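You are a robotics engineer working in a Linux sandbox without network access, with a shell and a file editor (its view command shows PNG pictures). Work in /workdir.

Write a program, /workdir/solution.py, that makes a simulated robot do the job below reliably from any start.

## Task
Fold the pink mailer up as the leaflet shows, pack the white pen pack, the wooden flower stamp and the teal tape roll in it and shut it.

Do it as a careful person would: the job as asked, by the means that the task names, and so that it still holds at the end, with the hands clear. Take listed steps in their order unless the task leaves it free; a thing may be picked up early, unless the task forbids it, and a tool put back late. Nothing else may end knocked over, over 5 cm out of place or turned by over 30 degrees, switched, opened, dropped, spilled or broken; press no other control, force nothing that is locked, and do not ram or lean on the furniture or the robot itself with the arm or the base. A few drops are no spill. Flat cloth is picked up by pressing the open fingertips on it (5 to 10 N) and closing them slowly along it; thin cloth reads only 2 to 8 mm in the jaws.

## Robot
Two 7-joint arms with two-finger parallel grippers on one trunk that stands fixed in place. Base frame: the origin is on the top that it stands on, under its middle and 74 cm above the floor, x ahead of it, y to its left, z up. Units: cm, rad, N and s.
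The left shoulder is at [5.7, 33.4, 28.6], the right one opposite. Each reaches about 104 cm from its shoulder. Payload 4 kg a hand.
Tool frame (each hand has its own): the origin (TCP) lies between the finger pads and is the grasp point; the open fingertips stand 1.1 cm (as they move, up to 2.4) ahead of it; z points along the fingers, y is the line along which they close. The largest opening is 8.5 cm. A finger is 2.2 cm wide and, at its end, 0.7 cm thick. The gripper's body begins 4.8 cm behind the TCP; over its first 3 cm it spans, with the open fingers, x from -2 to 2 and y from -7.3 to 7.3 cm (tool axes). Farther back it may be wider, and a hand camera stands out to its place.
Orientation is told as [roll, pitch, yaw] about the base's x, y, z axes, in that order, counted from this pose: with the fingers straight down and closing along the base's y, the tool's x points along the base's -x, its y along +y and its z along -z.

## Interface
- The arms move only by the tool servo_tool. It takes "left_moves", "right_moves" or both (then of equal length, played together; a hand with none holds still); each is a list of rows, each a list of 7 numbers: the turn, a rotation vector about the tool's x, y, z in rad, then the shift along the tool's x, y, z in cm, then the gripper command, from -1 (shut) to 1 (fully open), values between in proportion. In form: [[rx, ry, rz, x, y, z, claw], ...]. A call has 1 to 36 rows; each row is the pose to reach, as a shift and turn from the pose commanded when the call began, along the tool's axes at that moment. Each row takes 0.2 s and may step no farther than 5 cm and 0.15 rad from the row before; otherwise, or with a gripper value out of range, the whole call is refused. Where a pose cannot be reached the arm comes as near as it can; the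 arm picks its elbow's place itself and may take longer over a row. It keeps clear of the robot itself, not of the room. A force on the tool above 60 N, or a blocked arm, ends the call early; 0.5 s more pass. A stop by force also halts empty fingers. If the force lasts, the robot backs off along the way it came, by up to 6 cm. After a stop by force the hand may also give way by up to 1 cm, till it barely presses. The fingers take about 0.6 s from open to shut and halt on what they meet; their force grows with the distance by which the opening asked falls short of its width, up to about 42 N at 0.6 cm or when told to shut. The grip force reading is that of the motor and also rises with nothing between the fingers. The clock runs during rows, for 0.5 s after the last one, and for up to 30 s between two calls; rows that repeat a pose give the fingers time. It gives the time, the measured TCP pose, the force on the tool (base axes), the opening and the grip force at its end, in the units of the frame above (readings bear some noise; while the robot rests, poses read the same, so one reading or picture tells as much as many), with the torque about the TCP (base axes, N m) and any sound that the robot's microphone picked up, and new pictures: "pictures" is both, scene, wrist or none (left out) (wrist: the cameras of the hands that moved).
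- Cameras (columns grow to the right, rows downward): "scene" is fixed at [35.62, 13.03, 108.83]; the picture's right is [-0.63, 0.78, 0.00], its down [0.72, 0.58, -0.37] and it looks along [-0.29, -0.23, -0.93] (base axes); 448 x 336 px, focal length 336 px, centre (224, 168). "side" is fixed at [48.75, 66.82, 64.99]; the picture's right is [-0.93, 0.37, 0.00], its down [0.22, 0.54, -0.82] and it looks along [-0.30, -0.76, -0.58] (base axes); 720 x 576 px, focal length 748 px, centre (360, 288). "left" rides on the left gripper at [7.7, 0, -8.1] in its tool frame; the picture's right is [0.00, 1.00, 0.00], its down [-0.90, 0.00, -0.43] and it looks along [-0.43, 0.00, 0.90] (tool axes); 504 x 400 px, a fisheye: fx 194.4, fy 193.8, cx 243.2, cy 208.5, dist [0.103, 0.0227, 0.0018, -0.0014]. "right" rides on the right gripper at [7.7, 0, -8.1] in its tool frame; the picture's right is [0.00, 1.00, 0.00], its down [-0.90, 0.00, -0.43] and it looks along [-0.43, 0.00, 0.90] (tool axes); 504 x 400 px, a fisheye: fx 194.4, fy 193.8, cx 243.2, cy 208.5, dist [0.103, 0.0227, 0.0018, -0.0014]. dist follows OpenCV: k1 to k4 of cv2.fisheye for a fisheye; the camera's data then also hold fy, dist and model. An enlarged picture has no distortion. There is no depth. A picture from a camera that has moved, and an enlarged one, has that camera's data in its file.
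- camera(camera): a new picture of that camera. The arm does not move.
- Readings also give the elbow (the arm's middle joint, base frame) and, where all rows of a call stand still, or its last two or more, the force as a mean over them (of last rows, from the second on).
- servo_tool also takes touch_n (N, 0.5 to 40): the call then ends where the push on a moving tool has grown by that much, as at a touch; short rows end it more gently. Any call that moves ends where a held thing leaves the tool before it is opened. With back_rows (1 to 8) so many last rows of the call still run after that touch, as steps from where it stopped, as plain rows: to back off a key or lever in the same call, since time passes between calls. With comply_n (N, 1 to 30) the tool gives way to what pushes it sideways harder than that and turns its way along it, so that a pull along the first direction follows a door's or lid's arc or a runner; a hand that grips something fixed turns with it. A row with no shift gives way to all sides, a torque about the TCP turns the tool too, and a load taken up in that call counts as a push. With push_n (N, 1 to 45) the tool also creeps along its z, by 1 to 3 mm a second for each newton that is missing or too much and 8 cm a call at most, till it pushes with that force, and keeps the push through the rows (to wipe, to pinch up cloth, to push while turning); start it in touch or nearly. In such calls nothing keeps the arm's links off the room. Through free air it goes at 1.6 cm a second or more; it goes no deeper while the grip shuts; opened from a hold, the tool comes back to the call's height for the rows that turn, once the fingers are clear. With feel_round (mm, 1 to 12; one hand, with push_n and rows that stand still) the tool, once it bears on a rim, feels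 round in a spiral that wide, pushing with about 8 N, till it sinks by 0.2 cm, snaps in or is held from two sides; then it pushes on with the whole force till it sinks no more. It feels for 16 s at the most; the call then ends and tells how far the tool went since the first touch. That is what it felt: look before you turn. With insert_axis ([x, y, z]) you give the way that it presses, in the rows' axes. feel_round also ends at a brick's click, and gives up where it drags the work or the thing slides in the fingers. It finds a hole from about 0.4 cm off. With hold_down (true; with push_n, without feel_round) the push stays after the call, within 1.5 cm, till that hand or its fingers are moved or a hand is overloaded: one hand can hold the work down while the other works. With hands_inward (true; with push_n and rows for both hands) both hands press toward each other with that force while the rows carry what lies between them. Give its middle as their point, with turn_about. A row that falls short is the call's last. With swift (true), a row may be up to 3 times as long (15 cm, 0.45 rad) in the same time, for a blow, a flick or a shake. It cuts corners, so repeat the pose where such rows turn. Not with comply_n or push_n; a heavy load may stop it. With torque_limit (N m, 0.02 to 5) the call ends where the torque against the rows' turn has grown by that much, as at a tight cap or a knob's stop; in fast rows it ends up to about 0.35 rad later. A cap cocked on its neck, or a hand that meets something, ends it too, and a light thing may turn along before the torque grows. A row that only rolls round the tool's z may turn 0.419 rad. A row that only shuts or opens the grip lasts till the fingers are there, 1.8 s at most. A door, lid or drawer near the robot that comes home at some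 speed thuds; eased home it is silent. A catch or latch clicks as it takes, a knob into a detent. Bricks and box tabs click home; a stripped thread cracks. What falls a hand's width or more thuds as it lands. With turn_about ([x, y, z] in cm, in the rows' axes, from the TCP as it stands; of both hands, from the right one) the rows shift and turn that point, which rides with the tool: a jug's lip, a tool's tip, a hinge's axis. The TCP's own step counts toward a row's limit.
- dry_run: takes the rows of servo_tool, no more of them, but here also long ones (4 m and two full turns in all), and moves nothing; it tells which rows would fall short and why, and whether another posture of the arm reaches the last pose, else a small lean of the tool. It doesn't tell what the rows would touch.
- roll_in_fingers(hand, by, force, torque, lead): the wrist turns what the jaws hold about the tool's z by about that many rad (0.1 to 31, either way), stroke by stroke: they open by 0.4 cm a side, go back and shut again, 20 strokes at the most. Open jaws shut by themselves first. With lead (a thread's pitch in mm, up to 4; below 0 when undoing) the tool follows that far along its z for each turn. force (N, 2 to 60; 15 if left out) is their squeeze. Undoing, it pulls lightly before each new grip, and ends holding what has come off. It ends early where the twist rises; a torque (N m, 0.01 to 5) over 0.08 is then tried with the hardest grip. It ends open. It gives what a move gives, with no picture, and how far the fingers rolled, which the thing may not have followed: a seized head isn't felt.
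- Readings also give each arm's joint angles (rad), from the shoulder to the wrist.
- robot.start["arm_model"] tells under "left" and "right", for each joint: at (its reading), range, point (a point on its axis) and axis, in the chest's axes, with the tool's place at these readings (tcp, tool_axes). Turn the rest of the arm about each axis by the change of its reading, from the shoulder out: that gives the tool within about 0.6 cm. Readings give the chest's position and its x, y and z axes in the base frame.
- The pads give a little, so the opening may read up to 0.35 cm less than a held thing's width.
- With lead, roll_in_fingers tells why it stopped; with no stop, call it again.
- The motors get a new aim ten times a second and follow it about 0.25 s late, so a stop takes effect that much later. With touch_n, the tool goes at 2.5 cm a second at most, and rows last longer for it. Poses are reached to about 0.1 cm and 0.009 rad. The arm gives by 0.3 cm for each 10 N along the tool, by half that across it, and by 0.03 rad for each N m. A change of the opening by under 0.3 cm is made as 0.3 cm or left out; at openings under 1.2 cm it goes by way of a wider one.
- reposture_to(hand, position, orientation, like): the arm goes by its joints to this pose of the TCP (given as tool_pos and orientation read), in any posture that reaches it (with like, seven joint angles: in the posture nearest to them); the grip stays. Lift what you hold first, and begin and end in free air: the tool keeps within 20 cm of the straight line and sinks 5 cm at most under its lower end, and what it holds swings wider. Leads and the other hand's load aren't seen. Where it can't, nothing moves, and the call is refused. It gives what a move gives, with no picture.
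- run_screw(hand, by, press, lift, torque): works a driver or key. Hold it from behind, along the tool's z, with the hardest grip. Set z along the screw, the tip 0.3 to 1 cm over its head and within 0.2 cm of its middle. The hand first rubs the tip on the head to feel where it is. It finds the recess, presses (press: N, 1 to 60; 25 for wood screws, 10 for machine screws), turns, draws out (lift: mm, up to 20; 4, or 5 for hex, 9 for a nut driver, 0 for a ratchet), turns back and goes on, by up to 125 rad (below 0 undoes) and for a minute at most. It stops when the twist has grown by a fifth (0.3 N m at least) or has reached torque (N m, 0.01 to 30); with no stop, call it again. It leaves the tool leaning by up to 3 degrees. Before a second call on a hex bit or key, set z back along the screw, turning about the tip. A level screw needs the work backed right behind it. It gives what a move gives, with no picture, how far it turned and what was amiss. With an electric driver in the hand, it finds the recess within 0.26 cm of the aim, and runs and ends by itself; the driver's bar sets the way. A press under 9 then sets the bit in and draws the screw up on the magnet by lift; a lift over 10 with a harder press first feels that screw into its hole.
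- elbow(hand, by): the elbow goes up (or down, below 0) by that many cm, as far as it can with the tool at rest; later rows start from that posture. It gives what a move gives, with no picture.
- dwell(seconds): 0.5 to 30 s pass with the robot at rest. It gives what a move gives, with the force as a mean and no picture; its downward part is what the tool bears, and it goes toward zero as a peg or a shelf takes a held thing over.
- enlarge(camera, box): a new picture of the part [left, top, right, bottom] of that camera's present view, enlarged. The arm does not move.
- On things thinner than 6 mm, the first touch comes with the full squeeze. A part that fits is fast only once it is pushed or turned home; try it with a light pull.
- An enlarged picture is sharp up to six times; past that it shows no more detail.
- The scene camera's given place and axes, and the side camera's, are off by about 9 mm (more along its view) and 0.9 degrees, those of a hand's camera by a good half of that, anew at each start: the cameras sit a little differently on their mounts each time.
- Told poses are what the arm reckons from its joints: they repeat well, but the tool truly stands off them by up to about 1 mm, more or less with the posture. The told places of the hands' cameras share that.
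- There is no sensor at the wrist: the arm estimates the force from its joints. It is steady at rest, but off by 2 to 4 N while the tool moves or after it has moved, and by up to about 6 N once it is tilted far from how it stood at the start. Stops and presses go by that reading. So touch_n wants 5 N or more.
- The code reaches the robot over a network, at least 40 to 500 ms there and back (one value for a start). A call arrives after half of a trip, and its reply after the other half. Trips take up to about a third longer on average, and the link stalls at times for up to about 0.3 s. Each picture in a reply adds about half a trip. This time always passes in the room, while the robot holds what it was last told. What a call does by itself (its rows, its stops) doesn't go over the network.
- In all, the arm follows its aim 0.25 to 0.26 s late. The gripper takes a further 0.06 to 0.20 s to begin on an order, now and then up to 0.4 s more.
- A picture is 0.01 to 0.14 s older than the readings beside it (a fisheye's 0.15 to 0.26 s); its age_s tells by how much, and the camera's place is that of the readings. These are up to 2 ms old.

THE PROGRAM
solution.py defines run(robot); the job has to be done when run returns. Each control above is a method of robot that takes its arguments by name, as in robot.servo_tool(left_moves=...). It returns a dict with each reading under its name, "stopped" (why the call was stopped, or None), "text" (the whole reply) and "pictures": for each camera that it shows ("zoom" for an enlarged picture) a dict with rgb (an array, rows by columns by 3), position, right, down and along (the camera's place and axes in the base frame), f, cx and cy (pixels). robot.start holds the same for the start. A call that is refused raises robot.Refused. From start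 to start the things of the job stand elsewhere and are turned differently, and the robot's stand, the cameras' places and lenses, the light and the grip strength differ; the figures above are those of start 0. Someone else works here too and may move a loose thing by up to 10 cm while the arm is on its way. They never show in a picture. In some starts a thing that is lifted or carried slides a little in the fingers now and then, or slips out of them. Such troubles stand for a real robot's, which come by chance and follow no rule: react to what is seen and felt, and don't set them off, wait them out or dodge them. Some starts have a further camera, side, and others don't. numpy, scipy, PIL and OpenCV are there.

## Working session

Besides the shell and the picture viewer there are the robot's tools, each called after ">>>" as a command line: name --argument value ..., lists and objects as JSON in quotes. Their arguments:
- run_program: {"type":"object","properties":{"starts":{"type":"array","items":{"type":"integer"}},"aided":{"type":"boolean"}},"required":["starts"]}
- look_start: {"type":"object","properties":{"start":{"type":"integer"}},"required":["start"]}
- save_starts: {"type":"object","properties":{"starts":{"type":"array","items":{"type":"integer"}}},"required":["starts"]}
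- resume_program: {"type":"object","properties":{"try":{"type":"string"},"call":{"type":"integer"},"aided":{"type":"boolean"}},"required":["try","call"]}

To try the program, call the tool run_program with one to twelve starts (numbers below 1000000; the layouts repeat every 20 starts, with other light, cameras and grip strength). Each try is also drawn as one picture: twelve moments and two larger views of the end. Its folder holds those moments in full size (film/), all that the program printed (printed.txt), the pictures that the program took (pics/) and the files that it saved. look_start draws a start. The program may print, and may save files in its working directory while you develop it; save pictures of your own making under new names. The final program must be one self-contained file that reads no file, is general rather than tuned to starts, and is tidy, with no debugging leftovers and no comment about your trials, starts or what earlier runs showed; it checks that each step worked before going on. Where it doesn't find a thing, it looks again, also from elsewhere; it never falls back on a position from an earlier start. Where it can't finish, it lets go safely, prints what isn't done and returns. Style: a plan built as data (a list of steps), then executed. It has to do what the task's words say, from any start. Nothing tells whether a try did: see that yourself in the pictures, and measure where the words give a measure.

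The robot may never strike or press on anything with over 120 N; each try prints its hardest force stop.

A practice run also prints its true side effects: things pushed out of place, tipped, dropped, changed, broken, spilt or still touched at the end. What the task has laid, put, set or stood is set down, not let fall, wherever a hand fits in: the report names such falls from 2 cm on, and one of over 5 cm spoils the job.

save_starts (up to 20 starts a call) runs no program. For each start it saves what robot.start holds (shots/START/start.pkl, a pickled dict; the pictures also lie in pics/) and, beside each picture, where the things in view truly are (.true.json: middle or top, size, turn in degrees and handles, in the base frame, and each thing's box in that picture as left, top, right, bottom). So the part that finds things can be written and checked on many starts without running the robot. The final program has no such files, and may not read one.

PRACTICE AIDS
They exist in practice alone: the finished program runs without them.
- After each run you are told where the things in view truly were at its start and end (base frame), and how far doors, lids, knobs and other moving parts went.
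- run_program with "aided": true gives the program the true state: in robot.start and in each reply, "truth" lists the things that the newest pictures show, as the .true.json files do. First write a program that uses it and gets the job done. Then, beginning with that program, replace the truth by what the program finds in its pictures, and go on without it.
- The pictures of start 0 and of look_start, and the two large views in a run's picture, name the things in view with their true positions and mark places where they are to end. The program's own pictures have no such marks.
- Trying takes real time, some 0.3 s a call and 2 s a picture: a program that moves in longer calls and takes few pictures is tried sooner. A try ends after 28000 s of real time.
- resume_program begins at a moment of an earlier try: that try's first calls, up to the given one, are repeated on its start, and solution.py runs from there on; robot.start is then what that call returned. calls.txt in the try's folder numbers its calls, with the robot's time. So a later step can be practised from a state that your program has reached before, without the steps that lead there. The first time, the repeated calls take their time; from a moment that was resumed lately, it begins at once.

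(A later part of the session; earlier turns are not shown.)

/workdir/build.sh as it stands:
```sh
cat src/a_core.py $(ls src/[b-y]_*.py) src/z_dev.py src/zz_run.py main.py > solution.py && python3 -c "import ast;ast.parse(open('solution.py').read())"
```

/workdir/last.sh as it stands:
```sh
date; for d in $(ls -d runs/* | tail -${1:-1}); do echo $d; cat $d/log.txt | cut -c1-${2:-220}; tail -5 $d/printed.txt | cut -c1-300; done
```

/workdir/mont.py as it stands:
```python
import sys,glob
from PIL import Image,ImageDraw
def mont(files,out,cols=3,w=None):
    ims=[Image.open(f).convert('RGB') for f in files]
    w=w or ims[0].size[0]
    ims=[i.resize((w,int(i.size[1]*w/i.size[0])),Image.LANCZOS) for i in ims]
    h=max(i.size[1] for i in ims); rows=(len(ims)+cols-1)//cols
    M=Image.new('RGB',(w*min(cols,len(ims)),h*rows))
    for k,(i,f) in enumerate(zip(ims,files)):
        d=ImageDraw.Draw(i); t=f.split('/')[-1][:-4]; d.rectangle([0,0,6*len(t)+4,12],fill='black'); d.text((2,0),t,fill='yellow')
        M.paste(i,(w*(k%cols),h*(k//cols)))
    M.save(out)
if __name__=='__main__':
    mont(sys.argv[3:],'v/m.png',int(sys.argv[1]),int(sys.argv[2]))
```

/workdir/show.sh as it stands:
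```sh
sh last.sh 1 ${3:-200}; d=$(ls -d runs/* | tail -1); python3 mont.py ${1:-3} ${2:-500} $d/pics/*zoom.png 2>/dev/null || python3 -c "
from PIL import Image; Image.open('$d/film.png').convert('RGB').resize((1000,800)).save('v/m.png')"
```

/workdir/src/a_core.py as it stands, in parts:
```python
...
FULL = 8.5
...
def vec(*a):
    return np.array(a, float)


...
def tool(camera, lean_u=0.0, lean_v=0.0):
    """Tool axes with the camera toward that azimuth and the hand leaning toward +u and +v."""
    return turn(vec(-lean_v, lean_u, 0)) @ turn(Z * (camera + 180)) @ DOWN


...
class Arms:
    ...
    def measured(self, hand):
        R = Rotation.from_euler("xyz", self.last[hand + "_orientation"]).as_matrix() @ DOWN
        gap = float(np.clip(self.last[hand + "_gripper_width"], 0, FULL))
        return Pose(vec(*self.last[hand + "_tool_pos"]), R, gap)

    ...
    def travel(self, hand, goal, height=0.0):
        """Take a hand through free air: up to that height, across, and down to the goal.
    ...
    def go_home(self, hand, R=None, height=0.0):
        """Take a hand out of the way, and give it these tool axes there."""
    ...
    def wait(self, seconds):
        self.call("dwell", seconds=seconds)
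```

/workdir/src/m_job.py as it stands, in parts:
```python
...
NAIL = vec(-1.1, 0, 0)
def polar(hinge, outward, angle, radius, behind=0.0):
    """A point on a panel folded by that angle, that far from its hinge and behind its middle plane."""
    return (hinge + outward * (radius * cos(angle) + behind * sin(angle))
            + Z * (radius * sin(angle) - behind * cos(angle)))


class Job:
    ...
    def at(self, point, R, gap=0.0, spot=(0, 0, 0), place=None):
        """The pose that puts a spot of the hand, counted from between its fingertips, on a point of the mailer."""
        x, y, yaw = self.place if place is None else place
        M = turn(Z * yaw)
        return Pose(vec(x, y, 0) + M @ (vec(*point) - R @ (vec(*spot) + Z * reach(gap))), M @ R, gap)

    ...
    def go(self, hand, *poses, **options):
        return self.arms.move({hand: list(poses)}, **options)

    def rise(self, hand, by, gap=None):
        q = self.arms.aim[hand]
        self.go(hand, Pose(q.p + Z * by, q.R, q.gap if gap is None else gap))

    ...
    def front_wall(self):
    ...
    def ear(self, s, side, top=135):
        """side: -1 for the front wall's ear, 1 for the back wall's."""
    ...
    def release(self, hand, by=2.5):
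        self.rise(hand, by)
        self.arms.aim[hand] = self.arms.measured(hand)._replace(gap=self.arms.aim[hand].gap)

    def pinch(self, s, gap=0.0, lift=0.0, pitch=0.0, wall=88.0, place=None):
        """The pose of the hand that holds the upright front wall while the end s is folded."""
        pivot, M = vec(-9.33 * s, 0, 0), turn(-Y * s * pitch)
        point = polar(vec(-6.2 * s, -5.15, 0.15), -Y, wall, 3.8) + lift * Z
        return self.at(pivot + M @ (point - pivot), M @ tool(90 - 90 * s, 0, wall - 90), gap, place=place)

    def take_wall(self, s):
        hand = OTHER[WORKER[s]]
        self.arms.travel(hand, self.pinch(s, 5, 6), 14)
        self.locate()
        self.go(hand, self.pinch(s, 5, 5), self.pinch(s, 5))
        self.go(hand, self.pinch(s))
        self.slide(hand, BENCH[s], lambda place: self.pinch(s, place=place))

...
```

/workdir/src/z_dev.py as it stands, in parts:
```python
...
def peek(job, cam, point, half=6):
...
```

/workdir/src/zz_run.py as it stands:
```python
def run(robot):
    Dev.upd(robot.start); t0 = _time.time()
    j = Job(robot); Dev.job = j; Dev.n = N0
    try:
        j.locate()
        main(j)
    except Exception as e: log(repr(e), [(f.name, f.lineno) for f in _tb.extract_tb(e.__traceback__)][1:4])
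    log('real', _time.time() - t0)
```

>>> resume_program --try "025_start7" --call 110 --aided true

```text
start 7: the program ran to its end; ended at 264 s after 6 calls; force stops 0; side effects: mailer front is still touched; mailer right side is still touched; mailer right inner is still touched; picture: runs/026_start7/film.png
truly, at the start (base frame, cm): pink mailer middle [22.4, -19.7, 0.2], turned 72.0 degrees; white pen pack middle [9.0, 14.7, 1.8], turned 95.0 degrees; pink mailer inside top [22.0, -19.5, 0.3], turned 72.0 degrees; wooden flower stamp middle [21.9, 14.0, 1.8], turned -175.0 degrees; teal tape roll middle [29.3, 18.2, 1.7], turned 95.0 degrees; pink mailer right inner wall middle [28.6, 0.2, 0.2], turned to 0.0 degrees (shut 90.0, open 0.0); pink mailer right wall top middle [27.5, -3.5, 0.2], turned to 0.0 degrees (shut 90.0, open 0.0); pink mailer front wall middle [30.7, -22.3, 0.2], turned to -0.0 degrees (shut 90.0, open 0.0); pink mailer right front ear middle [34.0, -11.5, 0.2], turned to -0.0 degrees (shut 90.0, open 0.0); pink mailer right outer wall middle [26.3, -7.3, 0.2], turned to -0.0 degrees (shut 90.0, open 0.0); pink mailer left front ear middle [27.2, -33.0, 0.2], turned to -0.0 degrees (shut 90.0, open 0.0); order board middle [17.0, 15.5, 0.5], turned 95.0 degrees; pink mailer right back ear middle [17.5, -6.3, 0.2], turned to 0.0 degrees (shut 90.0, open 0.0); pink mailer left outer wall middle [18.4, -32.1, 0.2], turned to -0.0 degrees (shut 90.0, open 0.0); pink mailer left wall top middle [17.2, -35.9, 0.2], turned to 0.0 degrees (shut 90.0, open 0.0)
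truly, at the end (base frame, cm): pink mailer middle [28.0, -20.0, 0.2], turned 80.0 degrees; white pen pack middle [9.0, 14.7, 1.8], turned 95.0 degrees; pink mailer inside top [27.6, -19.9, 0.3], turned 80.0 degrees; wooden flower stamp middle [21.9, 14.0, 1.8], turned -175.0 degrees; teal tape roll middle [29.3, 18.2, 1.7], turned 95.0 degrees; pink mailer right inner wall middle [29.5, -12.0, 4.1], turned to 92.7 degrees (shut 90.0, open 0.0); pink mailer right wall top middle [29.7, -11.0, 7.5], turned to 77.8 degrees (shut 90.0, open 0.0); pink mailer right outer wall middle [29.7, -10.7, 3.8], turned to 89.3 degrees (shut 90.0, open 0.0); pink mailer right front ear middle [32.6, -11.6, 3.7], turned to 89.4 degrees (shut 90.0, open 0.0); pink mailer right back ear middle [25.5, -10.3, 4.2], turned to 89.1 degrees (shut 90.0, open 0.0); pink mailer left front ear middle [31.8, -32.0, 3.6], turned to -16.6 degrees (shut 90.0, open 0.0); pink mailer front wall middle [33.2, -20.9, 3.8], turned to 88.0 degrees (shut 90.0, open 0.0); pink mailer left outer wall middle [25.7, -32.7, 0.2], turned to 0.4 degrees (shut 90.0, open 0.0); pink mailer back wall middle [21.7, -18.8, 3.6], turned to 68.9 degrees (shut 90.0, open 0.0); pink mailer right lid wing middle [19.0, -7.2, 10.5], turned to 0.2 degrees (shut 90.0, open 0.0); pink mailer left wall top middle [24.9, -36.7, 0.2], turned to 0.7 degrees (shut 90.0, open 0.0)
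truly, parts that move: pink mailer right inner wall turns from 90 (shut) to 0 (open) degrees: 0 at the start, 0 to 92.7 on the way, 92.7 at the end; pink mailer right wall top turns from 90 (shut) to 0 (open) degrees: 0 at the start, 0 to 88.5 on the way, 77.8 at the end; pink mailer front wall turns from 90 (shut) to 0 (open) degrees: -0 at the start, -0 to 90.1 on the way, 88 at the end; pink mailer right front ear turns from 90 (shut) to 0 (open) degrees: -0 at the start, -0 to 90.1 on the way, 89.4 at the end; pink mailer right outer wall turns from 90 (shut) to 0 (open) degrees: -0 at the start, -0 to 90.4 on the way, 89.3 at the end; pink mailer left front ear turns from 90 (shut) to 0 (open) degrees: -0 at the start, -16.6 to -0 on the way, -16.6 at the end; pink mailer right back ear turns from 90 (shut) to 0 (open) degrees: 0 at the start, 0 to 90.1 on the way, 89.1 at the end; pink mailer left outer wall turns from 90 (shut) to 0 (open) degrees: -0 at the start, -0 to 8.2 on the way, 0.4 at the end
```

```bash
cd /workdir && sh show.sh 2 700 600
```

```text
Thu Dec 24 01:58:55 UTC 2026
runs/026_start7
  place [ 28.   -20.    79.76]
{'name': 'pink mailer right inner wall', 'centre': [29.5, -12.0, 4.1], 'handles': [[29.4, -12.6, 1.3]], 'moves': 'turns', 'axis': [0.98, -0.18, 0.0], 'pivot': [29.6, -11.3, 7.6], 'now': 90.0, 'shut_open': [90.0, 0.0]}
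{'name': 'pink mailer right wall top', 'centre': [29.7, -11.0, 7.5], 'moves': 'turns', 'axis': [0.98, -0.18, 0.0], 'pivot': [29.7, -10.7, 7.5], 'now': 79.6, 'shut_open': [90.0, 0.0]}
{'name': 'pink mailer right outer wall', 'centre': [29.7, -10.7, 3.8], 'moves': 'turns', 'axis': [0.98, -0.18, 0.0], 'pivot': [29.7, -10.8, 0.2], 'now': 89.2, 'shut_open': [90.0, 0.0]}
{'name': 'pink mailer right back ear', 'centre': [25.5, -10.3, 4.2], 'handles': [[27.1, -10.6, 4.5]], 'moves': 'turns', 'axis': [0.35, -0.07, -0.93], 'pivot': [23.3, -9.9, 3.6], 'now': 89.1, 'shut_open': [90.0, 0.0]}
{'name': 'pink mailer', 'centre': [28.0, -20.0, 0.2], 'size': [18.6, 10.3, 0.3], 'yaw': 80.0, 'tilt': 0, 'foot_top_z': [0.0, 0.3]}
time_s: 259.9
left_tool_pos: [29.53, -11.39, 5.69]
left_orientation: [0.016, 0.0, 2.967]
left_wrist_force: [-2.1, -3.5, 3.8]
left_mean force: [-2.23, -3.63, 4.06]
left_ft_torque: [-0.63, -0.25, -0.35]
left_gripper_width: 1.72
left_grip_force: 18.0
left_joint angles: [1.407, 0.789, 0.538, 1.663, -0.531, 0.826, -0.461]
left_elbow: [11.63, 3.4, 57.99]
right_tool_pos: [32.17, -26.88, 6.22]
right_orientation: [-0.035, 0.005, -1.751]
right_wrist_force: [1.0, 6.6, 1.3]
right_mean force: [0.94, 6.9, 0.85]
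right_ft_torque: [-0.33, -0.05, -0.15]
right_gripper_width: 0.31
right_grip_force: 17.2
right_joint angles: [-0.658, 1.096, -1.487, 2.351, 1.237, 1.175, -0.209]
right_elbow: [34.7, -56.6, 48.41]
left joints allow a turn about the tool's z of: [4.887, -2.967]
chest position: [-0.0, -0.01, 28.59]
chest axes: [[1.0, 0.0, 0.0], [0.0, 1.0, 0.0], [0.0, 0.0, 1.0]]
real 20.495385885238647
```

View /workdir/v/m.png

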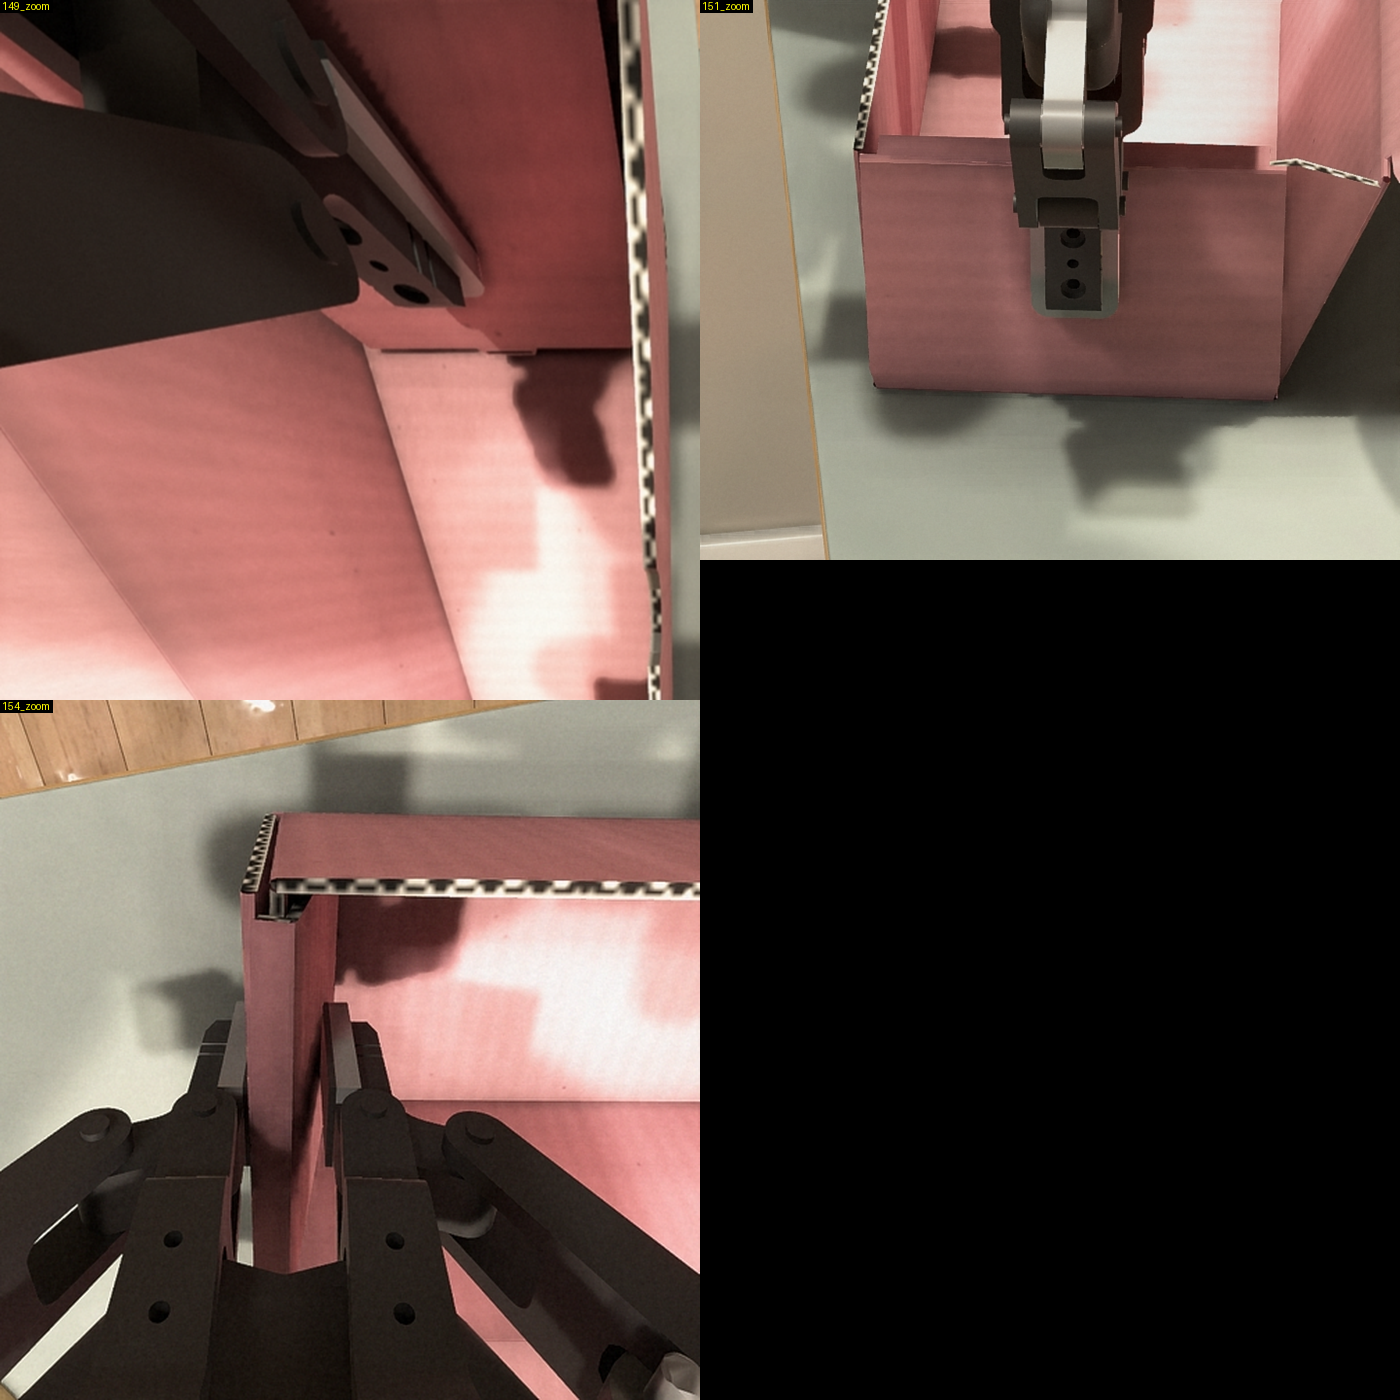

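```bash
cd /workdir && cat > main.py <<'E'
N0 = 104
def main(j):
    s=1; hand='left'
    def astride(lean, gap, back=0.0, z=3.0):
        return j.at((s * (9.45 + back), 0, z), tool(270, lean * s), gap, (0, -s * gap / 2, 0))
    j.go(hand, astride(10,3.0,0,2.6))
    j.go(hand, astride(2,2.6,0,2.2))
    j.go(hand, astride(0,2.6,0,1.2))
    peek(j,'left',(8,-2,5),6)
    j.go(hand, astride(0,1.9,0,1.2))
    j.go(hand, astride(0,1.2,0,1.2)._replace(gap=0))
    j.arms.wait(2)
    peek(j,'right',(7.5,0,1.5),7)
    j.go(hand, j.arms.aim[hand]._replace(gap=4))
    j.rise(hand, 8)
    peek(j,'side',(8,0,4),12); peek(j,'scene',(6,0,4),12)
E
sh build.sh
```

```text
(no output)
```

>>> resume_program --try "025_start7" --call 104 --aided true

```text
start 7: the program ran to its end; ended at 270 s after 16 calls; force stops 0; side effects: mailer front is still touched; picture: runs/027_start7/film.png
truly, at the start (base frame, cm): pink mailer middle [22.4, -19.7, 0.2], turned 72.0 degrees; white pen pack middle [9.0, 14.7, 1.8], turned 95.0 degrees; pink mailer inside top [22.0, -19.5, 0.3], turned 72.0 degrees; wooden flower stamp middle [21.9, 14.0, 1.8], turned -175.0 degrees; teal tape roll middle [29.3, 18.2, 1.7], turned 95.0 degrees; pink mailer right inner wall middle [28.6, 0.2, 0.2], turned to 0.0 degrees (shut 90.0, open 0.0); pink mailer right wall top middle [27.5, -3.5, 0.2], turned to 0.0 degrees (shut 90.0, open 0.0); pink mailer front wall middle [30.7, -22.3, 0.2], turned to -0.0 degrees (shut 90.0, open 0.0); pink mailer right front ear middle [34.0, -11.5, 0.2], turned to -0.0 degrees (shut 90.0, open 0.0); pink mailer right outer wall middle [26.3, -7.3, 0.2], turned to -0.0 degrees (shut 90.0, open 0.0); pink mailer left front ear middle [27.2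, -33.0, 0.2], turned to -0.0 degrees (shut 90.0, open 0.0); order board middle [17.0, 15.5, 0.5], turned 95.0 degrees; pink mailer right back ear middle [17.5, -6.3, 0.2], turned to 0.0 degrees (shut 90.0, open 0.0); pink mailer left outer wall middle [18.4, -32.1, 0.2], turned to -0.0 degrees (shut 90.0, open 0.0); pink mailer left wall top middle [17.2, -35.9, 0.2], turned to 0.0 degrees (shut 90.0, open 0.0)
truly, at the end (base frame, cm): pink mailer middle [28.0, -20.1, 0.2], turned 80.0 degrees; white pen pack middle [9.0, 14.7, 1.8], turned 95.0 degrees; pink mailer inside top [27.6, -20.0, 0.3], turned 80.0 degrees; wooden flower stamp middle [21.9, 14.0, 1.8], turned -175.0 degrees; teal tape roll middle [29.3, 18.2, 1.7], turned 95.0 degrees; pink mailer right wall top middle [29.6, -11.2, 7.6], turned to 73.1 degrees (shut 90.0, open 0.0); pink mailer left front ear middle [31.9, -32.1, 3.6], turned to -16.6 degrees (shut 90.0, open 0.0); pink mailer front wall middle [33.2, -21.0, 3.8], turned to 88.1 degrees (shut 90.0, open 0.0); pink mailer right inner wall middle [29.5, -11.6, 4.1], turned to 106.1 degrees (shut 90.0, open 0.0); pink mailer right outer wall middle [29.6, -10.9, 3.8], turned to 89.8 degrees (shut 90.0, open 0.0); pink mailer right front ear middle [32.5, -11.7, 3.7], turned to 89.5 degrees (shut 90.0, open 0.0); pink mailer right back ear middle [25.3, -10.5, 4.3], turned to 89.4 degrees (shut 90.0, open 0.0); pink mailer left outer wall middle [25.7, -32.9, 0.2], turned to 0.4 degrees (shut 90.0, open 0.0); pink mailer right lid wing middle [18.8, -7.4, 10.4], turned to 0.2 degrees (shut 90.0, open 0.0); pink mailer back wall middle [21.6, -19.0, 3.6], turned to 68.8 degrees (shut 90.0, open 0.0); pink mailer left wall top middle [25.0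, -36.8, 0.2], turned to 0.7 degrees (shut 90.0, open 0.0)
truly, parts that move: pink mailer right inner wall turns from 90 (shut) to 0 (open) degrees: 0 at the start, 0 to 109.6 on the way, 106.1 at the end; pink mailer right wall top turns from 90 (shut) to 0 (open) degrees: 0 at the start, 0 to 88.5 on the way, 73.1 at the end; pink mailer front wall turns from 90 (shut) to 0 (open) degrees: -0 at the start, -0 to 90.1 on the way, 88.1 at the end; pink mailer right front ear turns from 90 (shut) to 0 (open) degrees: -0 at the start, -0 to 90.1 on the way, 89.5 at the end; pink mailer right outer wall turns from 90 (shut) to 0 (open) degrees: -0 at the start, -0 to 90.4 on the way, 89.8 at the end; pink mailer left front ear turns from 90 (shut) to 0 (open) degrees: -0 at the start, -16.6 to -0 on the way, -16.6 at the end; pink mailer right back ear turns from 90 (shut) to 0 (open) degrees: 0 at the start, 0 to 90.6 on the way, 89.4 at the end; pink mailer left outer wall turns from 90 (shut) to 0 (open) degrees: -0 at the start, -0 to 8.2 on the way, 0.4 at the end
```

```bash
cd /workdir && sh show.sh 2 500
```

```text
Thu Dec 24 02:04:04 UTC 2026
runs/027_start7
  place [ 28.   -20.1   79.76]
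#105 253s L(8.0,-0.0,2.9|3.0) F(-1,2,4) d(0.0,0.0,0|0) bw=69 fw=88 lfe=-17 rbe=89 rfe=89 riw=66 row=89 rwt=88
#106 254s L(8.1,0.0,2.2|2.7) F(-1,-0,1) d(0.0,0.0,0|0) riw=74
#107 256s L(8.2,0.0,1.4|2.7) F(1,2,6) d(0.0,0.0,0|0) rbe=90 riw=77 row=90
#110 259s L(8.5,0.0,1.3|1.9) F(-1,3,4) d(0.0,0.0,0|0) rbe=89 riw=95 row=89 rwt=76
#111 260s L(9.0,0.0,1.3|0.9) F(-1,2,5) d(0.0,0.0,0|0) rbe=90 rfe=90 riw=110 row=90 rwt=70
#112 263s L(9.0,0.0,1.3|0.9) F(-1,1,6) R(-6.1,-5.3,3.8|0.3) F(-1,-0,4) d(0.0,0.0,0|0) riw=109 rwt=71
#115 266s L(9.0,0.0,1.5|4.0) F(-2,1,1) d(0.0,0.0,0|0) rbe=89 riw=107 rwt=72
#116 268s L(8.9,-0.0,9.3|4.0) F(-1,1,-2) d(0.0,0.0,0|0) 
real 74.25794720649719
```

View /workdir/v/m.png

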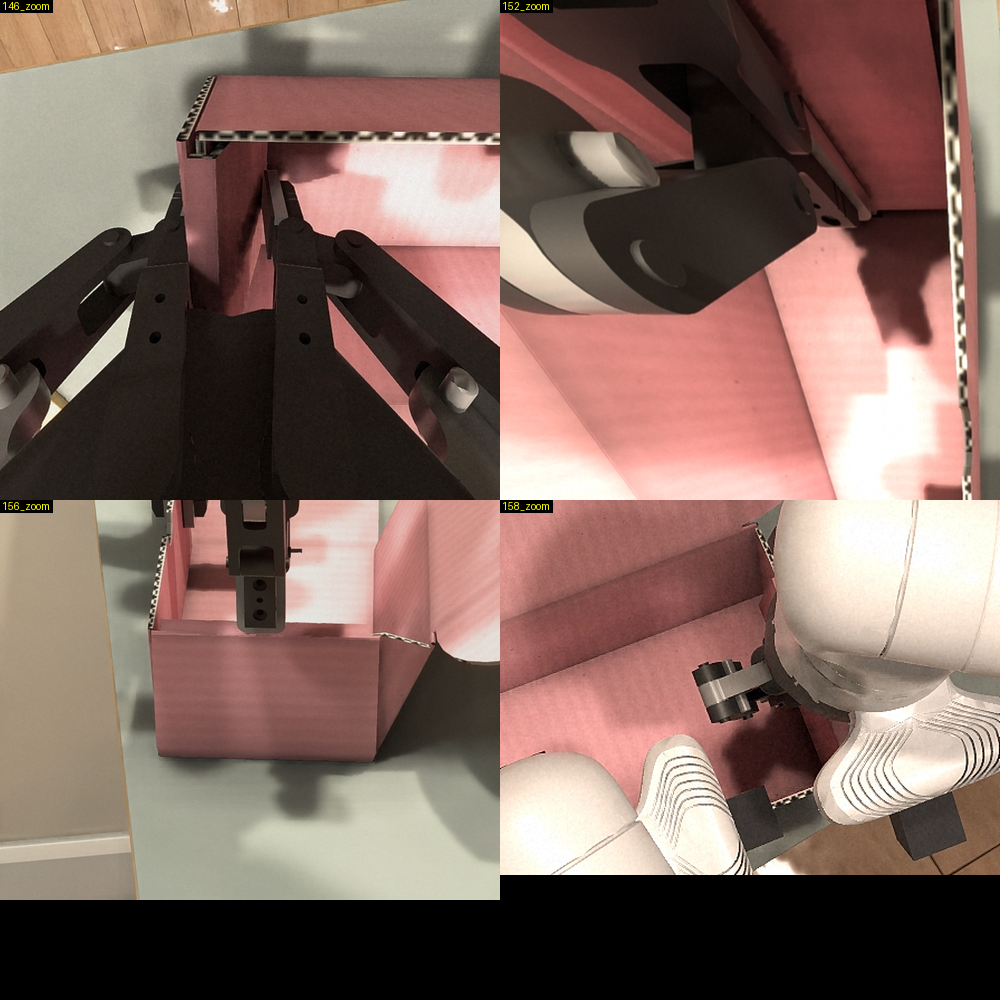

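```bash
cd /workdir && cat > main.py <<'E'
N0 = 116
def main(j):
    on = lambda a, r, lean=0, u=0: j.at(polar(vec(u, 5.15, 0.15), Y, a, r, 0.15), tool(90, 0, lean), 0, NAIL)
    j.rise('left', 6)
    j.arms.travel('left', on(48, 28, 0, 4), 30)
    j.go('left', on(42, 25, 0, 4), on(45, 22.5, 0, 4), on(55, 22, 0, 4))
    for a in (65, 75, 85, 95, 105):
        j.go('left', on(a, 21.5, 5, 4))
    peek(j,'side',(4,4,10),18)
    for a in (90, 80, 70, 60):
        j.go('left', on(a, 21.5, 5, 4))
    j.go('left', on(65, 30, 0, 4), on(65, 30, 0, 20))
    R = tool(270, 10, 0)
    j.arms.travel('left', j.at((19, -2, 12), R), 28)
    j.go('left', j.at((8.9, -1, 10), R), j.at((8.9, -1, 8.2), R))
    for z in (7.7, 7.4, 7.1, 6.8):
        j.go('left', j.at((8.9, -1, z), R))
    j.go('left', j.at((8.9, -1, 10), R), j.at((25, -10, 15), R))
    peek(j,'side',(4,4,10),18); peek(j,'scene',(6,0,4),12)
E
sh build.sh
```

```text
(no output)
```

>>> resume_program --try "027_start7" --call 116 --aided true

```text
start 7: the program ran to its end; ended at 326 s after 29 calls; force stops 0; side effects: mailer front is still touched; picture: runs/028_start7/film.png
truly, at the start (base frame, cm): pink mailer middle [22.4, -19.7, 0.2], turned 72.0 degrees; white pen pack middle [9.0, 14.7, 1.8], turned 95.0 degrees; pink mailer inside top [22.0, -19.5, 0.3], turned 72.0 degrees; wooden flower stamp middle [21.9, 14.0, 1.8], turned -175.0 degrees; teal tape roll middle [29.3, 18.2, 1.7], turned 95.0 degrees; pink mailer right inner wall middle [28.6, 0.2, 0.2], turned to 0.0 degrees (shut 90.0, open 0.0); pink mailer right wall top middle [27.5, -3.5, 0.2], turned to 0.0 degrees (shut 90.0, open 0.0); pink mailer front wall middle [30.7, -22.3, 0.2], turned to -0.0 degrees (shut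 90.0, open 0.0); pink mailer right front ear middle [34.0, -11.5, 0.2], turned to -0.0 degrees (shut 90.0, open 0.0); pink mailer right outer wall middle [26.3, -7.3, 0.2], turned to -0.0 degrees (shut 90.0, open 0.0); pink mailer left front ear middle [27.2, -33.0, 0.2], turned to -0.0 degrees (shut 90.0, open 0.0); order board middle [17.0, 15.5, 0.5], turned 95.0 degrees; pink mailer right back ear middle [17.5, -6.3, 0.2], turned to 0.0 degrees (shut 90.0, open 0.0); pink mailer left outer wall middle [18.4, -32.1, 0.2], turned to -0.0 degrees (shut 90.0, open 0.0); pink mailer left wall top middle [17.2, -35.9, 0.2], turned to 0.0 degrees (shut 90.0, open 0.0)
truly, at the end (base frame, cm): pink mailer middle [27.9, -20.1, 0.2], turned 80.0 degrees; white pen pack middle [9.0, 14.7, 1.8], turned 95.0 degrees; pink mailer inside top [27.5, -20.1, 0.3], turned 80.0 degrees; wooden flower stamp middle [21.9, 14.0, 1.8], turned -175.0 degrees; teal tape roll middle [29.3, 18.2, 1.7], turned 95.0 degrees; pink mailer left front ear middle [31.8, -32.2, 3.6], turned to -16.5 degrees (shut 90.0, open 0.0); pink mailer front wall middle [33.1, -21.0, 3.8], turned to 87.8 degrees (shut 90.0, open 0.0); pink mailer left outer wall middle [25.7, -32.9, 0.2], turned to 0.3 degrees (shut 90.0, open 0.0); pink mailer back wall middle [21.6, -19.0, 3.6], turned to 70.6 degrees (shut 90.0, open 0.0); pink mailer left wall top middle [25.0, -36.9, 0.2], turned to 0.6 degrees (shut 90.0, open 0.0); pink mailer left back ear middle [19.2, -30.0, 3.2], turned to -15.7 degrees (shut 90.0, open 0.0); pink mailer left lid wing middle [18.4, -29.5, 11.9], turned to -0.3 degrees (shut 90.0, open 0.0); pink mailer right front ear middle [32.4, -11.8, 3.7], turned to 89.4 degrees (shut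 90.0, open 0.0); pink mailer lid middle [20.3, -18.8, 12.0], turned to 17.8 degrees (shut 90.0, open 0.0); pink mailer right inner wall middle [29.4, -11.6, 4.0], turned to 101.3 degrees (shut 90.0, open 0.0); pink mailer right wall top middle [29.4, -11.2, 7.5], turned to 78.0 degrees (shut 90.0, open 0.0)
truly, parts that move: pink mailer right inner wall turns from 90 (shut) to 0 (open) degrees: 0 at the start, 0 to 109.6 on the way, 101.3 at the end; pink mailer right wall top turns from 90 (shut) to 0 (open) degrees: 0 at the start, 0 to 88.5 on the way, 78 at the end; pink mailer front wall turns from 90 (shut) to 0 (open) degrees: -0 at the start, -0 to 91.1 on the way, 87.8 at the end; pink mailer right front ear turns from 90 (shut) to 0 (open) degrees: -0 at the start, -0 to 89.5 on the way, 89.4 at the end; pink mailer right outer wall turns from 90 (shut) to 0 (open) degrees: -0 at the start, -0 to 90 on the way, 89.9 at the end; pink mailer left front ear turns from 90 (shut) to 0 (open) degrees: -0 at the start, -16.6 to -0 on the way, -16.5 at the end; pink mailer right back ear turns from 90 (shut) to 0 (open) degrees: 0 at the start, 0 to 90.6 on the way, 90.4 at the end; pink mailer left outer wall turns from 90 (shut) to 0 (open) degrees: -0 at the start, -0 to 0.4 on the way, 0.3 at the end
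```

```bash
cd /workdir && sh show.sh 3 500
```

```text
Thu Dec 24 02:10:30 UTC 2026
runs/028_start7
  place [ 28.   -20.1   79.76]
#117 269s L(8.8,0.0,15.4|4.0) F(0,1,-1) d(0.0,0.0,0|0) bw=69 fw=88 lbe=-16 lfe=-17 rbe=89 riw=106 row=90 rwt=73
#119 281s rep left 0.02 
#121 285s L(4.1,19.0,18.1|0.0) F(-1,2,2) d(0.0,0.0,0|0) bw=71 lfe=-16 l=-19 rfe=90 rbe- row- rwt-
#122 286s L(4.0,15.5,19.5|0.0) F(-0,2,-0) d(0.0,0.0,0|0) l=-7 tf=2
#123 288s L(4.1,12.0,20.8|0.0) F(-1,3,-1) d(0.0,0.0,0|1) fw=90 l=4
#124 289s L(4.0,8.3,21.4|0.0) F(-0,2,0) d(0.0,0.0,0|3) fw=91 l=16 riw-
#125 290s L(4.0,4.5,21.4|0.0) F(-0,3,1) d(-0.0,0.1,0|4) bw=72 l=30 tf=3
#126 291s L(4.0,0.8,20.8|0.0) F(0,3,1) d(-0.0,0.1,0|4) l=43 tf=4
#129 294s L(4.0,6.4,21.5|0.0) F(-0,-0,1) d(-0.0,0.1,0|3) l=22 tf=2
#130 295s L(4.0,10.1,21.1|0.0) F(0,-0,1) d(-0.0,0.1,0|3) l=18 tf-
#131 296s L(4.0,13.8,20.2|0.0) F(-1,0,1) d(-0.0,0.1,0|3) 
#132 297s L(4.0,17.1,18.6|0.0) F(-1,-0,1) d(-0.0,0.1,0|3) 
#133 300s L(20.0,19.1,27.3|0.0) F(-0,1,0) d(-0.0,0.1,0|2) bw=71 fw=90 riw=106 rwt=74
#135 313s rep left 0.02 
#137 317s L(8.9,-0.9,8.2|0.0) F(-1,-2,1) d(-0.0,0.1,0|0) fw=88 rbe=90 row=90 lbe-
#138 318s L(8.9,-1.0,7.7|0.0) F(-1,-1,1) d(-0.0,0.1,0|0) riw=105
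#139 319s L(8.9,-1.0,7.7|0.0) F(0,0,6) d(-0.0,0.1,0|0) riw=104 rwt=75
#140 320s L(8.8,-1.0,7.7|0.0) F(2,2,12) d(-0.0,0.1,0|0) riw=102 rwt=77
#141 322s L(8.8,-1.0,7.6|0.0) F(2,3,16) d(-0.0,0.1,0|0) riw=101 rwt=78
#142 324s L(25.0,-10.0,15.0|0.0) F(-1,0,0) d(-0.0,0.1,0|0) lbe=-16 rfe=89 rbe- row-
real 216.9704990386963
```

View /workdir/v/m.png

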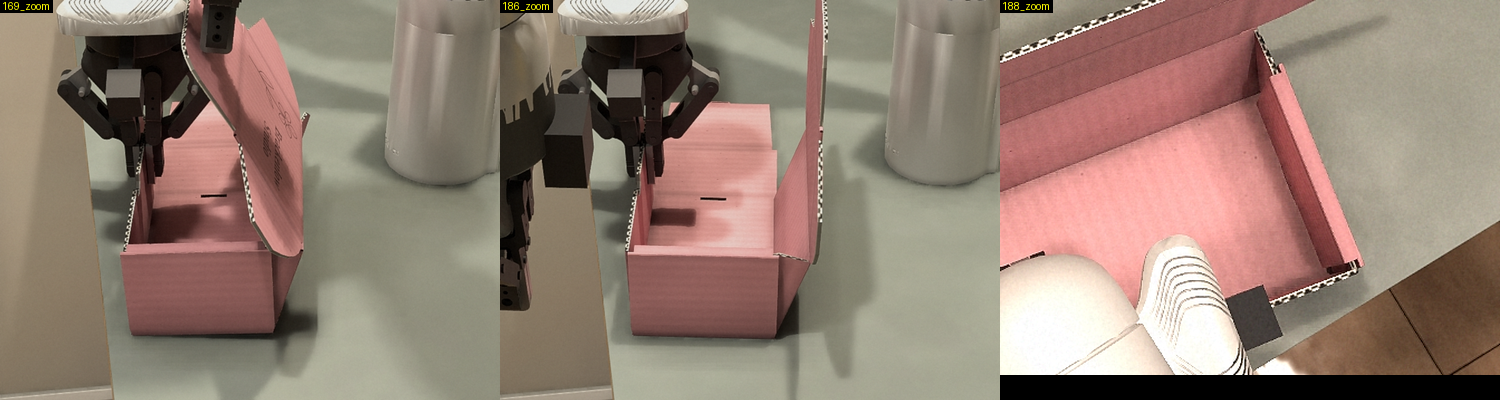

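```bash
cd /workdir && cat > main.py <<'E'
N0 = 48
def main(j):
    on = lambda a, r, lean=0, u=0: j.at(polar(vec(u, 5.15, 0.15), Y, a, r, 0.15), tool(90, 0, lean), 0, NAIL)
    j.go("left", on(156, 6.0, 30))
    j.arms.wait(3)
    j.go("left", on(130, 6.0, 30), on(105, 6.0, 30), on(95, 8, 30))
    j.go("left", on(92, 14, 25), on(95, 16, 15))
    for a in (100, 106):
        j.go("left", on(a, 16, 15))
        j.arms.wait(1)
        j.go("left", on(78, 16, 12))
    j.go("left", on(78, 16, 10, 20), on(80, 20, 0, 24))
    j.release('right'); j.go('right', j.at((1, -8, 10), tool(270, 0, -25), FULL))
    j.front_wall()
    j.arms.aim['left'] = j.arms.measured('left')
    j.arms.go_home('left')
    j.take_wall(1)
    j.ear(1, -1); j.ear(1, 1)
    j.go("left", j.at((28,0,10), tool(270,30)))
E
sh build.sh
```

```text
(no output)
```

>>> resume_program --try "021_start7" --call 48 --aided true

```text
start 7: the program ran to its end; ended at 132 s after 1 calls; force stops 1, the hardest at 60 N; side effects: mailer is still touched; mailer back is still touched; mailer lid is still touched; picture: runs/029_start7/film.png
truly, at the start (base frame, cm): pink mailer middle [22.4, -19.7, 0.2], turned 72.0 degrees; white pen pack middle [9.0, 14.7, 1.8], turned 95.0 degrees; pink mailer inside top [22.0, -19.5, 0.3], turned 72.0 degrees; wooden flower stamp middle [21.9, 14.0, 1.8], turned -175.0 degrees; teal tape roll middle [29.3, 18.2, 1.7], turned 95.0 degrees; pink mailer right inner wall middle [28.6, 0.2, 0.2], turned to 0.0 degrees (shut 90.0, open 0.0); pink mailer right wall top middle [27.5, -3.5, 0.2], turned to 0.0 degrees (shut 90.0, open 0.0); pink mailer front wall middle [30.7, -22.3, 0.2], turned to -0.0 degrees (shut 90.0, open 0.0); pink mailer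 right front ear middle [34.0, -11.5, 0.2], turned to -0.0 degrees (shut 90.0, open 0.0); pink mailer right outer wall middle [26.3, -7.3, 0.2], turned to -0.0 degrees (shut 90.0, open 0.0); pink mailer left front ear middle [27.2, -33.0, 0.2], turned to -0.0 degrees (shut 90.0, open 0.0); order board middle [17.0, 15.5, 0.5], turned 95.0 degrees; pink mailer right back ear middle [17.5, -6.3, 0.2], turned to 0.0 degrees (shut 90.0, open 0.0); pink mailer left outer wall middle [18.4, -32.1, 0.2], turned to -0.0 degrees (shut 90.0, open 0.0); pink mailer left wall top middle [17.2, -35.9, 0.2], turned to 0.0 degrees (shut 90.0, open 0.0)
truly, at the end (base frame, cm): pink mailer middle [23.7, -19.0, 0.2], turned 69.0 degrees; white pen pack middle [9.0, 14.7, 1.8], turned 95.0 degrees; pink mailer inside top [23.4, -18.8, 0.3], turned 69.0 degrees; wooden flower stamp middle [21.9, 14.0, 1.8], turned -175.0 degrees; teal tape roll middle [29.3, 18.2, 1.7], turned 95.0 degrees; pink mailer back wall middle [21.8, -18.2, 2.2], turned to 145.4 degrees (shut 90.0, open 0.0); pink mailer front wall middle [31.6, -21.9, 1.8], turned to 26.3 degrees (shut 90.0, open 0.0); pink mailer lid middle [25.3, -19.5, 9.2], turned to -46.3 degrees (shut 90.0, open 0.0); pink mailer left back ear middle [17.2, -28.2, 3.0], turned to -28.0 degrees (shut 90.0, open 0.0); pink mailer right back ear middle [24.9, -7.6, 3.0], turned to -28.0 degrees (shut 90.0, open 0.0); pink mailer right front ear middle [35.5, -11.3, 1.7], turned to 0.0 degrees (shut 90.0, open 0.0); pink mailer right lid wing middle [29.1, -9.4, 9.1], turned to 0.3 degrees (shut 90.0, open 0.0); pink mailer right outer wall middle [28.3, -6.8, 0.2], turned to 0.4 degrees (shut 90.0, open 0.0); pink mailer left lid wing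 middle [21.4, -29.7, 9.1], turned to 0.0 degrees (shut 90.0, open 0.0); pink mailer left front ear middle [27.5, -32.4, 1.7], turned to 0.0 degrees (shut 90.0, open 0.0); pink mailer tuck flap middle [26.5, -20.0, 17.4], turned to 0.4 degrees (shut 90.0, open 0.0)
truly, parts that move: pink mailer right inner wall turns from 90 (shut) to 0 (open) degrees: 0 at the start, 0 to 0 on the way, 0 at the end; pink mailer right wall top turns from 90 (shut) to 0 (open) degrees: 0 at the start, 0 to 0 on the way, 0 at the end; pink mailer front wall turns from 90 (shut) to 0 (open) degrees: -0 at the start, -0 to 26.6 on the way, 26.3 at the end; pink mailer right front ear turns from 90 (shut) to 0 (open) degrees: -0 at the start, -0 to -0 on the way, 0 at the end; pink mailer right outer wall turns from 90 (shut) to 0 (open) degrees: -0 at the start, -0 to 0.4 on the way, 0.4 at the end; pink mailer left front ear turns from 90 (shut) to 0 (open) degrees: -0 at the start, -0 to -0 on the way, 0 at the end; pink mailer right back ear turns from 90 (shut) to 0 (open) degrees: 0 at the start, -38.5 to 0 on the way, -28 at the end; pink mailer left outer wall turns from 90 (shut) to 0 (open) degrees: -0 at the start, -0 to -0 on the way, 0 at the end
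```

```bash
cd /workdir && sh show.sh 3 500
```

```text
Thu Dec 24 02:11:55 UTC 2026
runs/029_start7
  place [ 23.2 -18.6  68.9]
#49 132s L(-0.2,1.2,2.7|0.0) F(-1,3,8) d(-0.2,-0.6,0|0) bw=145 fw=26 lbe=-28 l=-46 rbe=-28 >> stopped in row 1 (right hand): the force on the tool passed its limit at 60 N (the readings are from after
Failed('stopped in row 1 (right hand): the force on the tool passed its limit at 60 N (the readings are from after the stop); the commanded pose is now the measured one') [('main', 517), ('go', 221), 
real 3.4484617710113525
```

```bash
cd /workdir && cat > main.py <<'E'
N0 = 116
def main(j):
    R = tool(270, -2, 0)
    j.go('left', j.at((8.3, 0, 9.5), R))
    for z in (7.9, 7.5, 7.2, 6.9, 6.6):
        j.go('left', j.at((8.2, 0, z), R))
    j.go('left', j.at((8.2, 0, 10), R))
    peek(j,'left',(8,-2,5),6)
    j.go('right', j.pinch(1, wall=80)); j.go('right', j.pinch(1, wall=70)); j.go('right', j.pinch(1, wall=88))
E
sh build.sh
```

```text
(no output)
```

>>> resume_program --try "027_start7" --call 116 --aided true

```text
start 7: the program ran to its end; ended at 282 s after 12 calls; force stops 0; side effects: mailer front is still touched; picture: runs/030_start7/film.png
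truly, at the start (base frame, cm): pink mailer middle [22.4, -19.7, 0.2], turned 72.0 degrees; white pen pack middle [9.0, 14.7, 1.8], turned 95.0 degrees; pink mailer inside top [22.0, -19.5, 0.3], turned 72.0 degrees; wooden flower stamp middle [21.9, 14.0, 1.8], turned -175.0 degrees; teal tape roll middle [29.3, 18.2, 1.7], turned 95.0 degrees; pink mailer right inner wall middle [28.6, 0.2, 0.2], turned to 0.0 degrees (shut 90.0, open 0.0); pink mailer right wall top middle [27.5, -3.5, 0.2], turned to 0.0 degrees (shut 90.0, open 0.0); pink mailer front wall middle [30.7, -22.3, 0.2], turned to -0.0 degrees (shut 90.0, open 0.0); pink mailer right front ear middle [34.0, -11.5, 0.2], turned to -0.0 degrees (shut 90.0, open 0.0); pink mailer right outer wall middle [26.3, -7.3, 0.2], turned to -0.0 degrees (shut 90.0, open 0.0); pink mailer left front ear middle [27.2, -33.0, 0.2], turned to -0.0 degrees (shut 90.0, open 0.0); order board middle [17.0, 15.5, 0.5], turned 95.0 degrees; pink mailer right back ear middle [17.5, -6.3, 0.2], turned to 0.0 degrees (shut 90.0, open 0.0); pink mailer left outer wall middle [18.4, -32.1, 0.2], turned to -0.0 degrees (shut 90.0, open 0.0); pink mailer left wall top middle [17.2, -35.9, 0.2], turned to 0.0 degrees (shut 90.0, open 0.0)
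truly, at the end (base frame, cm): pink mailer middle [27.9, -20.3, 0.3], turned 80.0 degrees; white pen pack middle [9.0, 14.7, 1.8], turned 95.0 degrees; pink mailer inside top [27.5, -20.2, 0.4], turned 80.0 degrees; wooden flower stamp middle [21.9, 14.0, 1.8], turned -175.0 degrees; teal tape roll middle [29.3, 18.2, 1.7], turned 95.0 degrees; pink mailer right wall top middle [29.5, -11.4, 7.6], turned to 86.5 degrees (shut 90.0, open 0.0); pink mailer front wall middle [33.1, -21.2, 3.9], turned to 88.0 degrees (shut 90.0, open 0.0); pink mailer right inner wall middle [29.4, -11.8, 4.1], turned to 92.9 degrees (shut 90.0, open 0.0); pink mailer right outer wall middle [29.6, -11.1, 4.0], turned to 89.6 degrees (shut 90.0, open 0.0); pink mailer right front ear middle [32.4, -11.9, 3.9], turned to 89.4 degrees (shut 90.0, open 0.0); pink mailer right back ear middle [25.3, -10.7, 4.4], turned to 89.3 degrees (shut 90.0, open 0.0); pink mailer left outer wall middle [25.6, -33.1, 0.3], turned to 0.6 degrees (shut 90.0, open 0.0); pink mailer right lid wing middle [18.8, -7.6, 10.6], turned to 0.2 degrees (shut 90.0, open 0.0); pink mailer back wall middle [21.5, -19.1, 3.7], turned to 68.7 degrees (shut 90.0, open 0.0); pink mailer left wall top middle [24.9, -37.0, 0.3], turned to 0.7 degrees (shut 90.0, open 0.0); pink mailer left back ear middle [19.0, -30.1, 3.3], turned to -15.7 degrees (shut 90.0, open 0.0)
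truly, parts that move: pink mailer right inner wall turns from 90 (shut) to 0 (open) degrees: 0 at the start, 0 to 106.6 on the way, 92.9 at the end; pink mailer right wall top turns from 90 (shut) to 0 (open) degrees: 0 at the start, 0 to 86.6 on the way, 86.5 at the end; pink mailer front wall turns from 90 (shut) to 0 (open) degrees: -0 at the start, -0 to 88.1 on the way, 88 at the end; pink mailer right front ear turns from 90 (shut) to 0 (open) degrees: -0 at the start, -0 to 89.5 on the way, 89.4 at the end; pink mailer right outer wall turns from 90 (shut) to 0 (open) degrees: -0 at the start, -0 to 89.8 on the way, 89.6 at the end; pink mailer left front ear turns from 90 (shut) to 0 (open) degrees: -0 at the start, -16.6 to -0 on the way, -16.6 at the end; pink mailer right back ear turns from 90 (shut) to 0 (open) degrees: 0 at the start, 0 to 89.4 on the way, 89.3 at the end; pink mailer left outer wall turns from 90 (shut) to 0 (open) degrees: -0 at the start, -0 to 0.6 on the way, 0.6 at the end
```

```bash
cd /workdir && sh show.sh 3 500
```

```text
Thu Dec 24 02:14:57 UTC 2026
runs/030_start7
  place [ 28.   -20.1   79.76]
#117 269s L(8.3,0.0,9.5|0.0) F(1,-0,0) d(0.0,0.0,0|0) bw=69 fw=88 lfe=-17 rbe=89 rfe=90 riw=106 row=90 rwt=73
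#118 271s L(8.2,0.1,7.8|0.0) F(-1,-0,1) d(0.0,0.0,0|0) 
#119 272s L(8.1,0.1,7.5|0.0) F(-1,1,4) d(0.0,0.0,0|0) riw=104 rwt=75
#120 273s L(8.1,0.0,7.4|0.0) F(-1,3,8) d(0.0,0.0,0|0) rfe=89 riw=98 rwt=81 >> heard: click
#121 274s L(8.1,0.0,7.3|0.0) F(-0,4,11) d(0.0,0.0,0|0) riw=96 rwt=84
#122 275s L(8.0,-0.0,7.0|0.0) F(-4,1,8) d(0.0,0.0,0|0) riw=93 rwt=87
#123 277s L(8.2,0.0,10.0|0.0) F(-1,-0,1) d(0.0,0.0,0|0) rwt=86
#126 279s R(-6.3,-5.7,3.9|0.3) F(2,4,0) d(-0.3,0.0,0|8) l=-24 lfe-
#127 280s R(-6.2,-6.4,3.7|0.3) F(0,3,0) d(-0.3,-0.2,0|18) 
#128 282s R(-6.2,-5.2,3.9|0.3) F(0,-0,-2) d(-0.2,0.1,0|0) lbe=-16 l-
real 51.315834045410156
```

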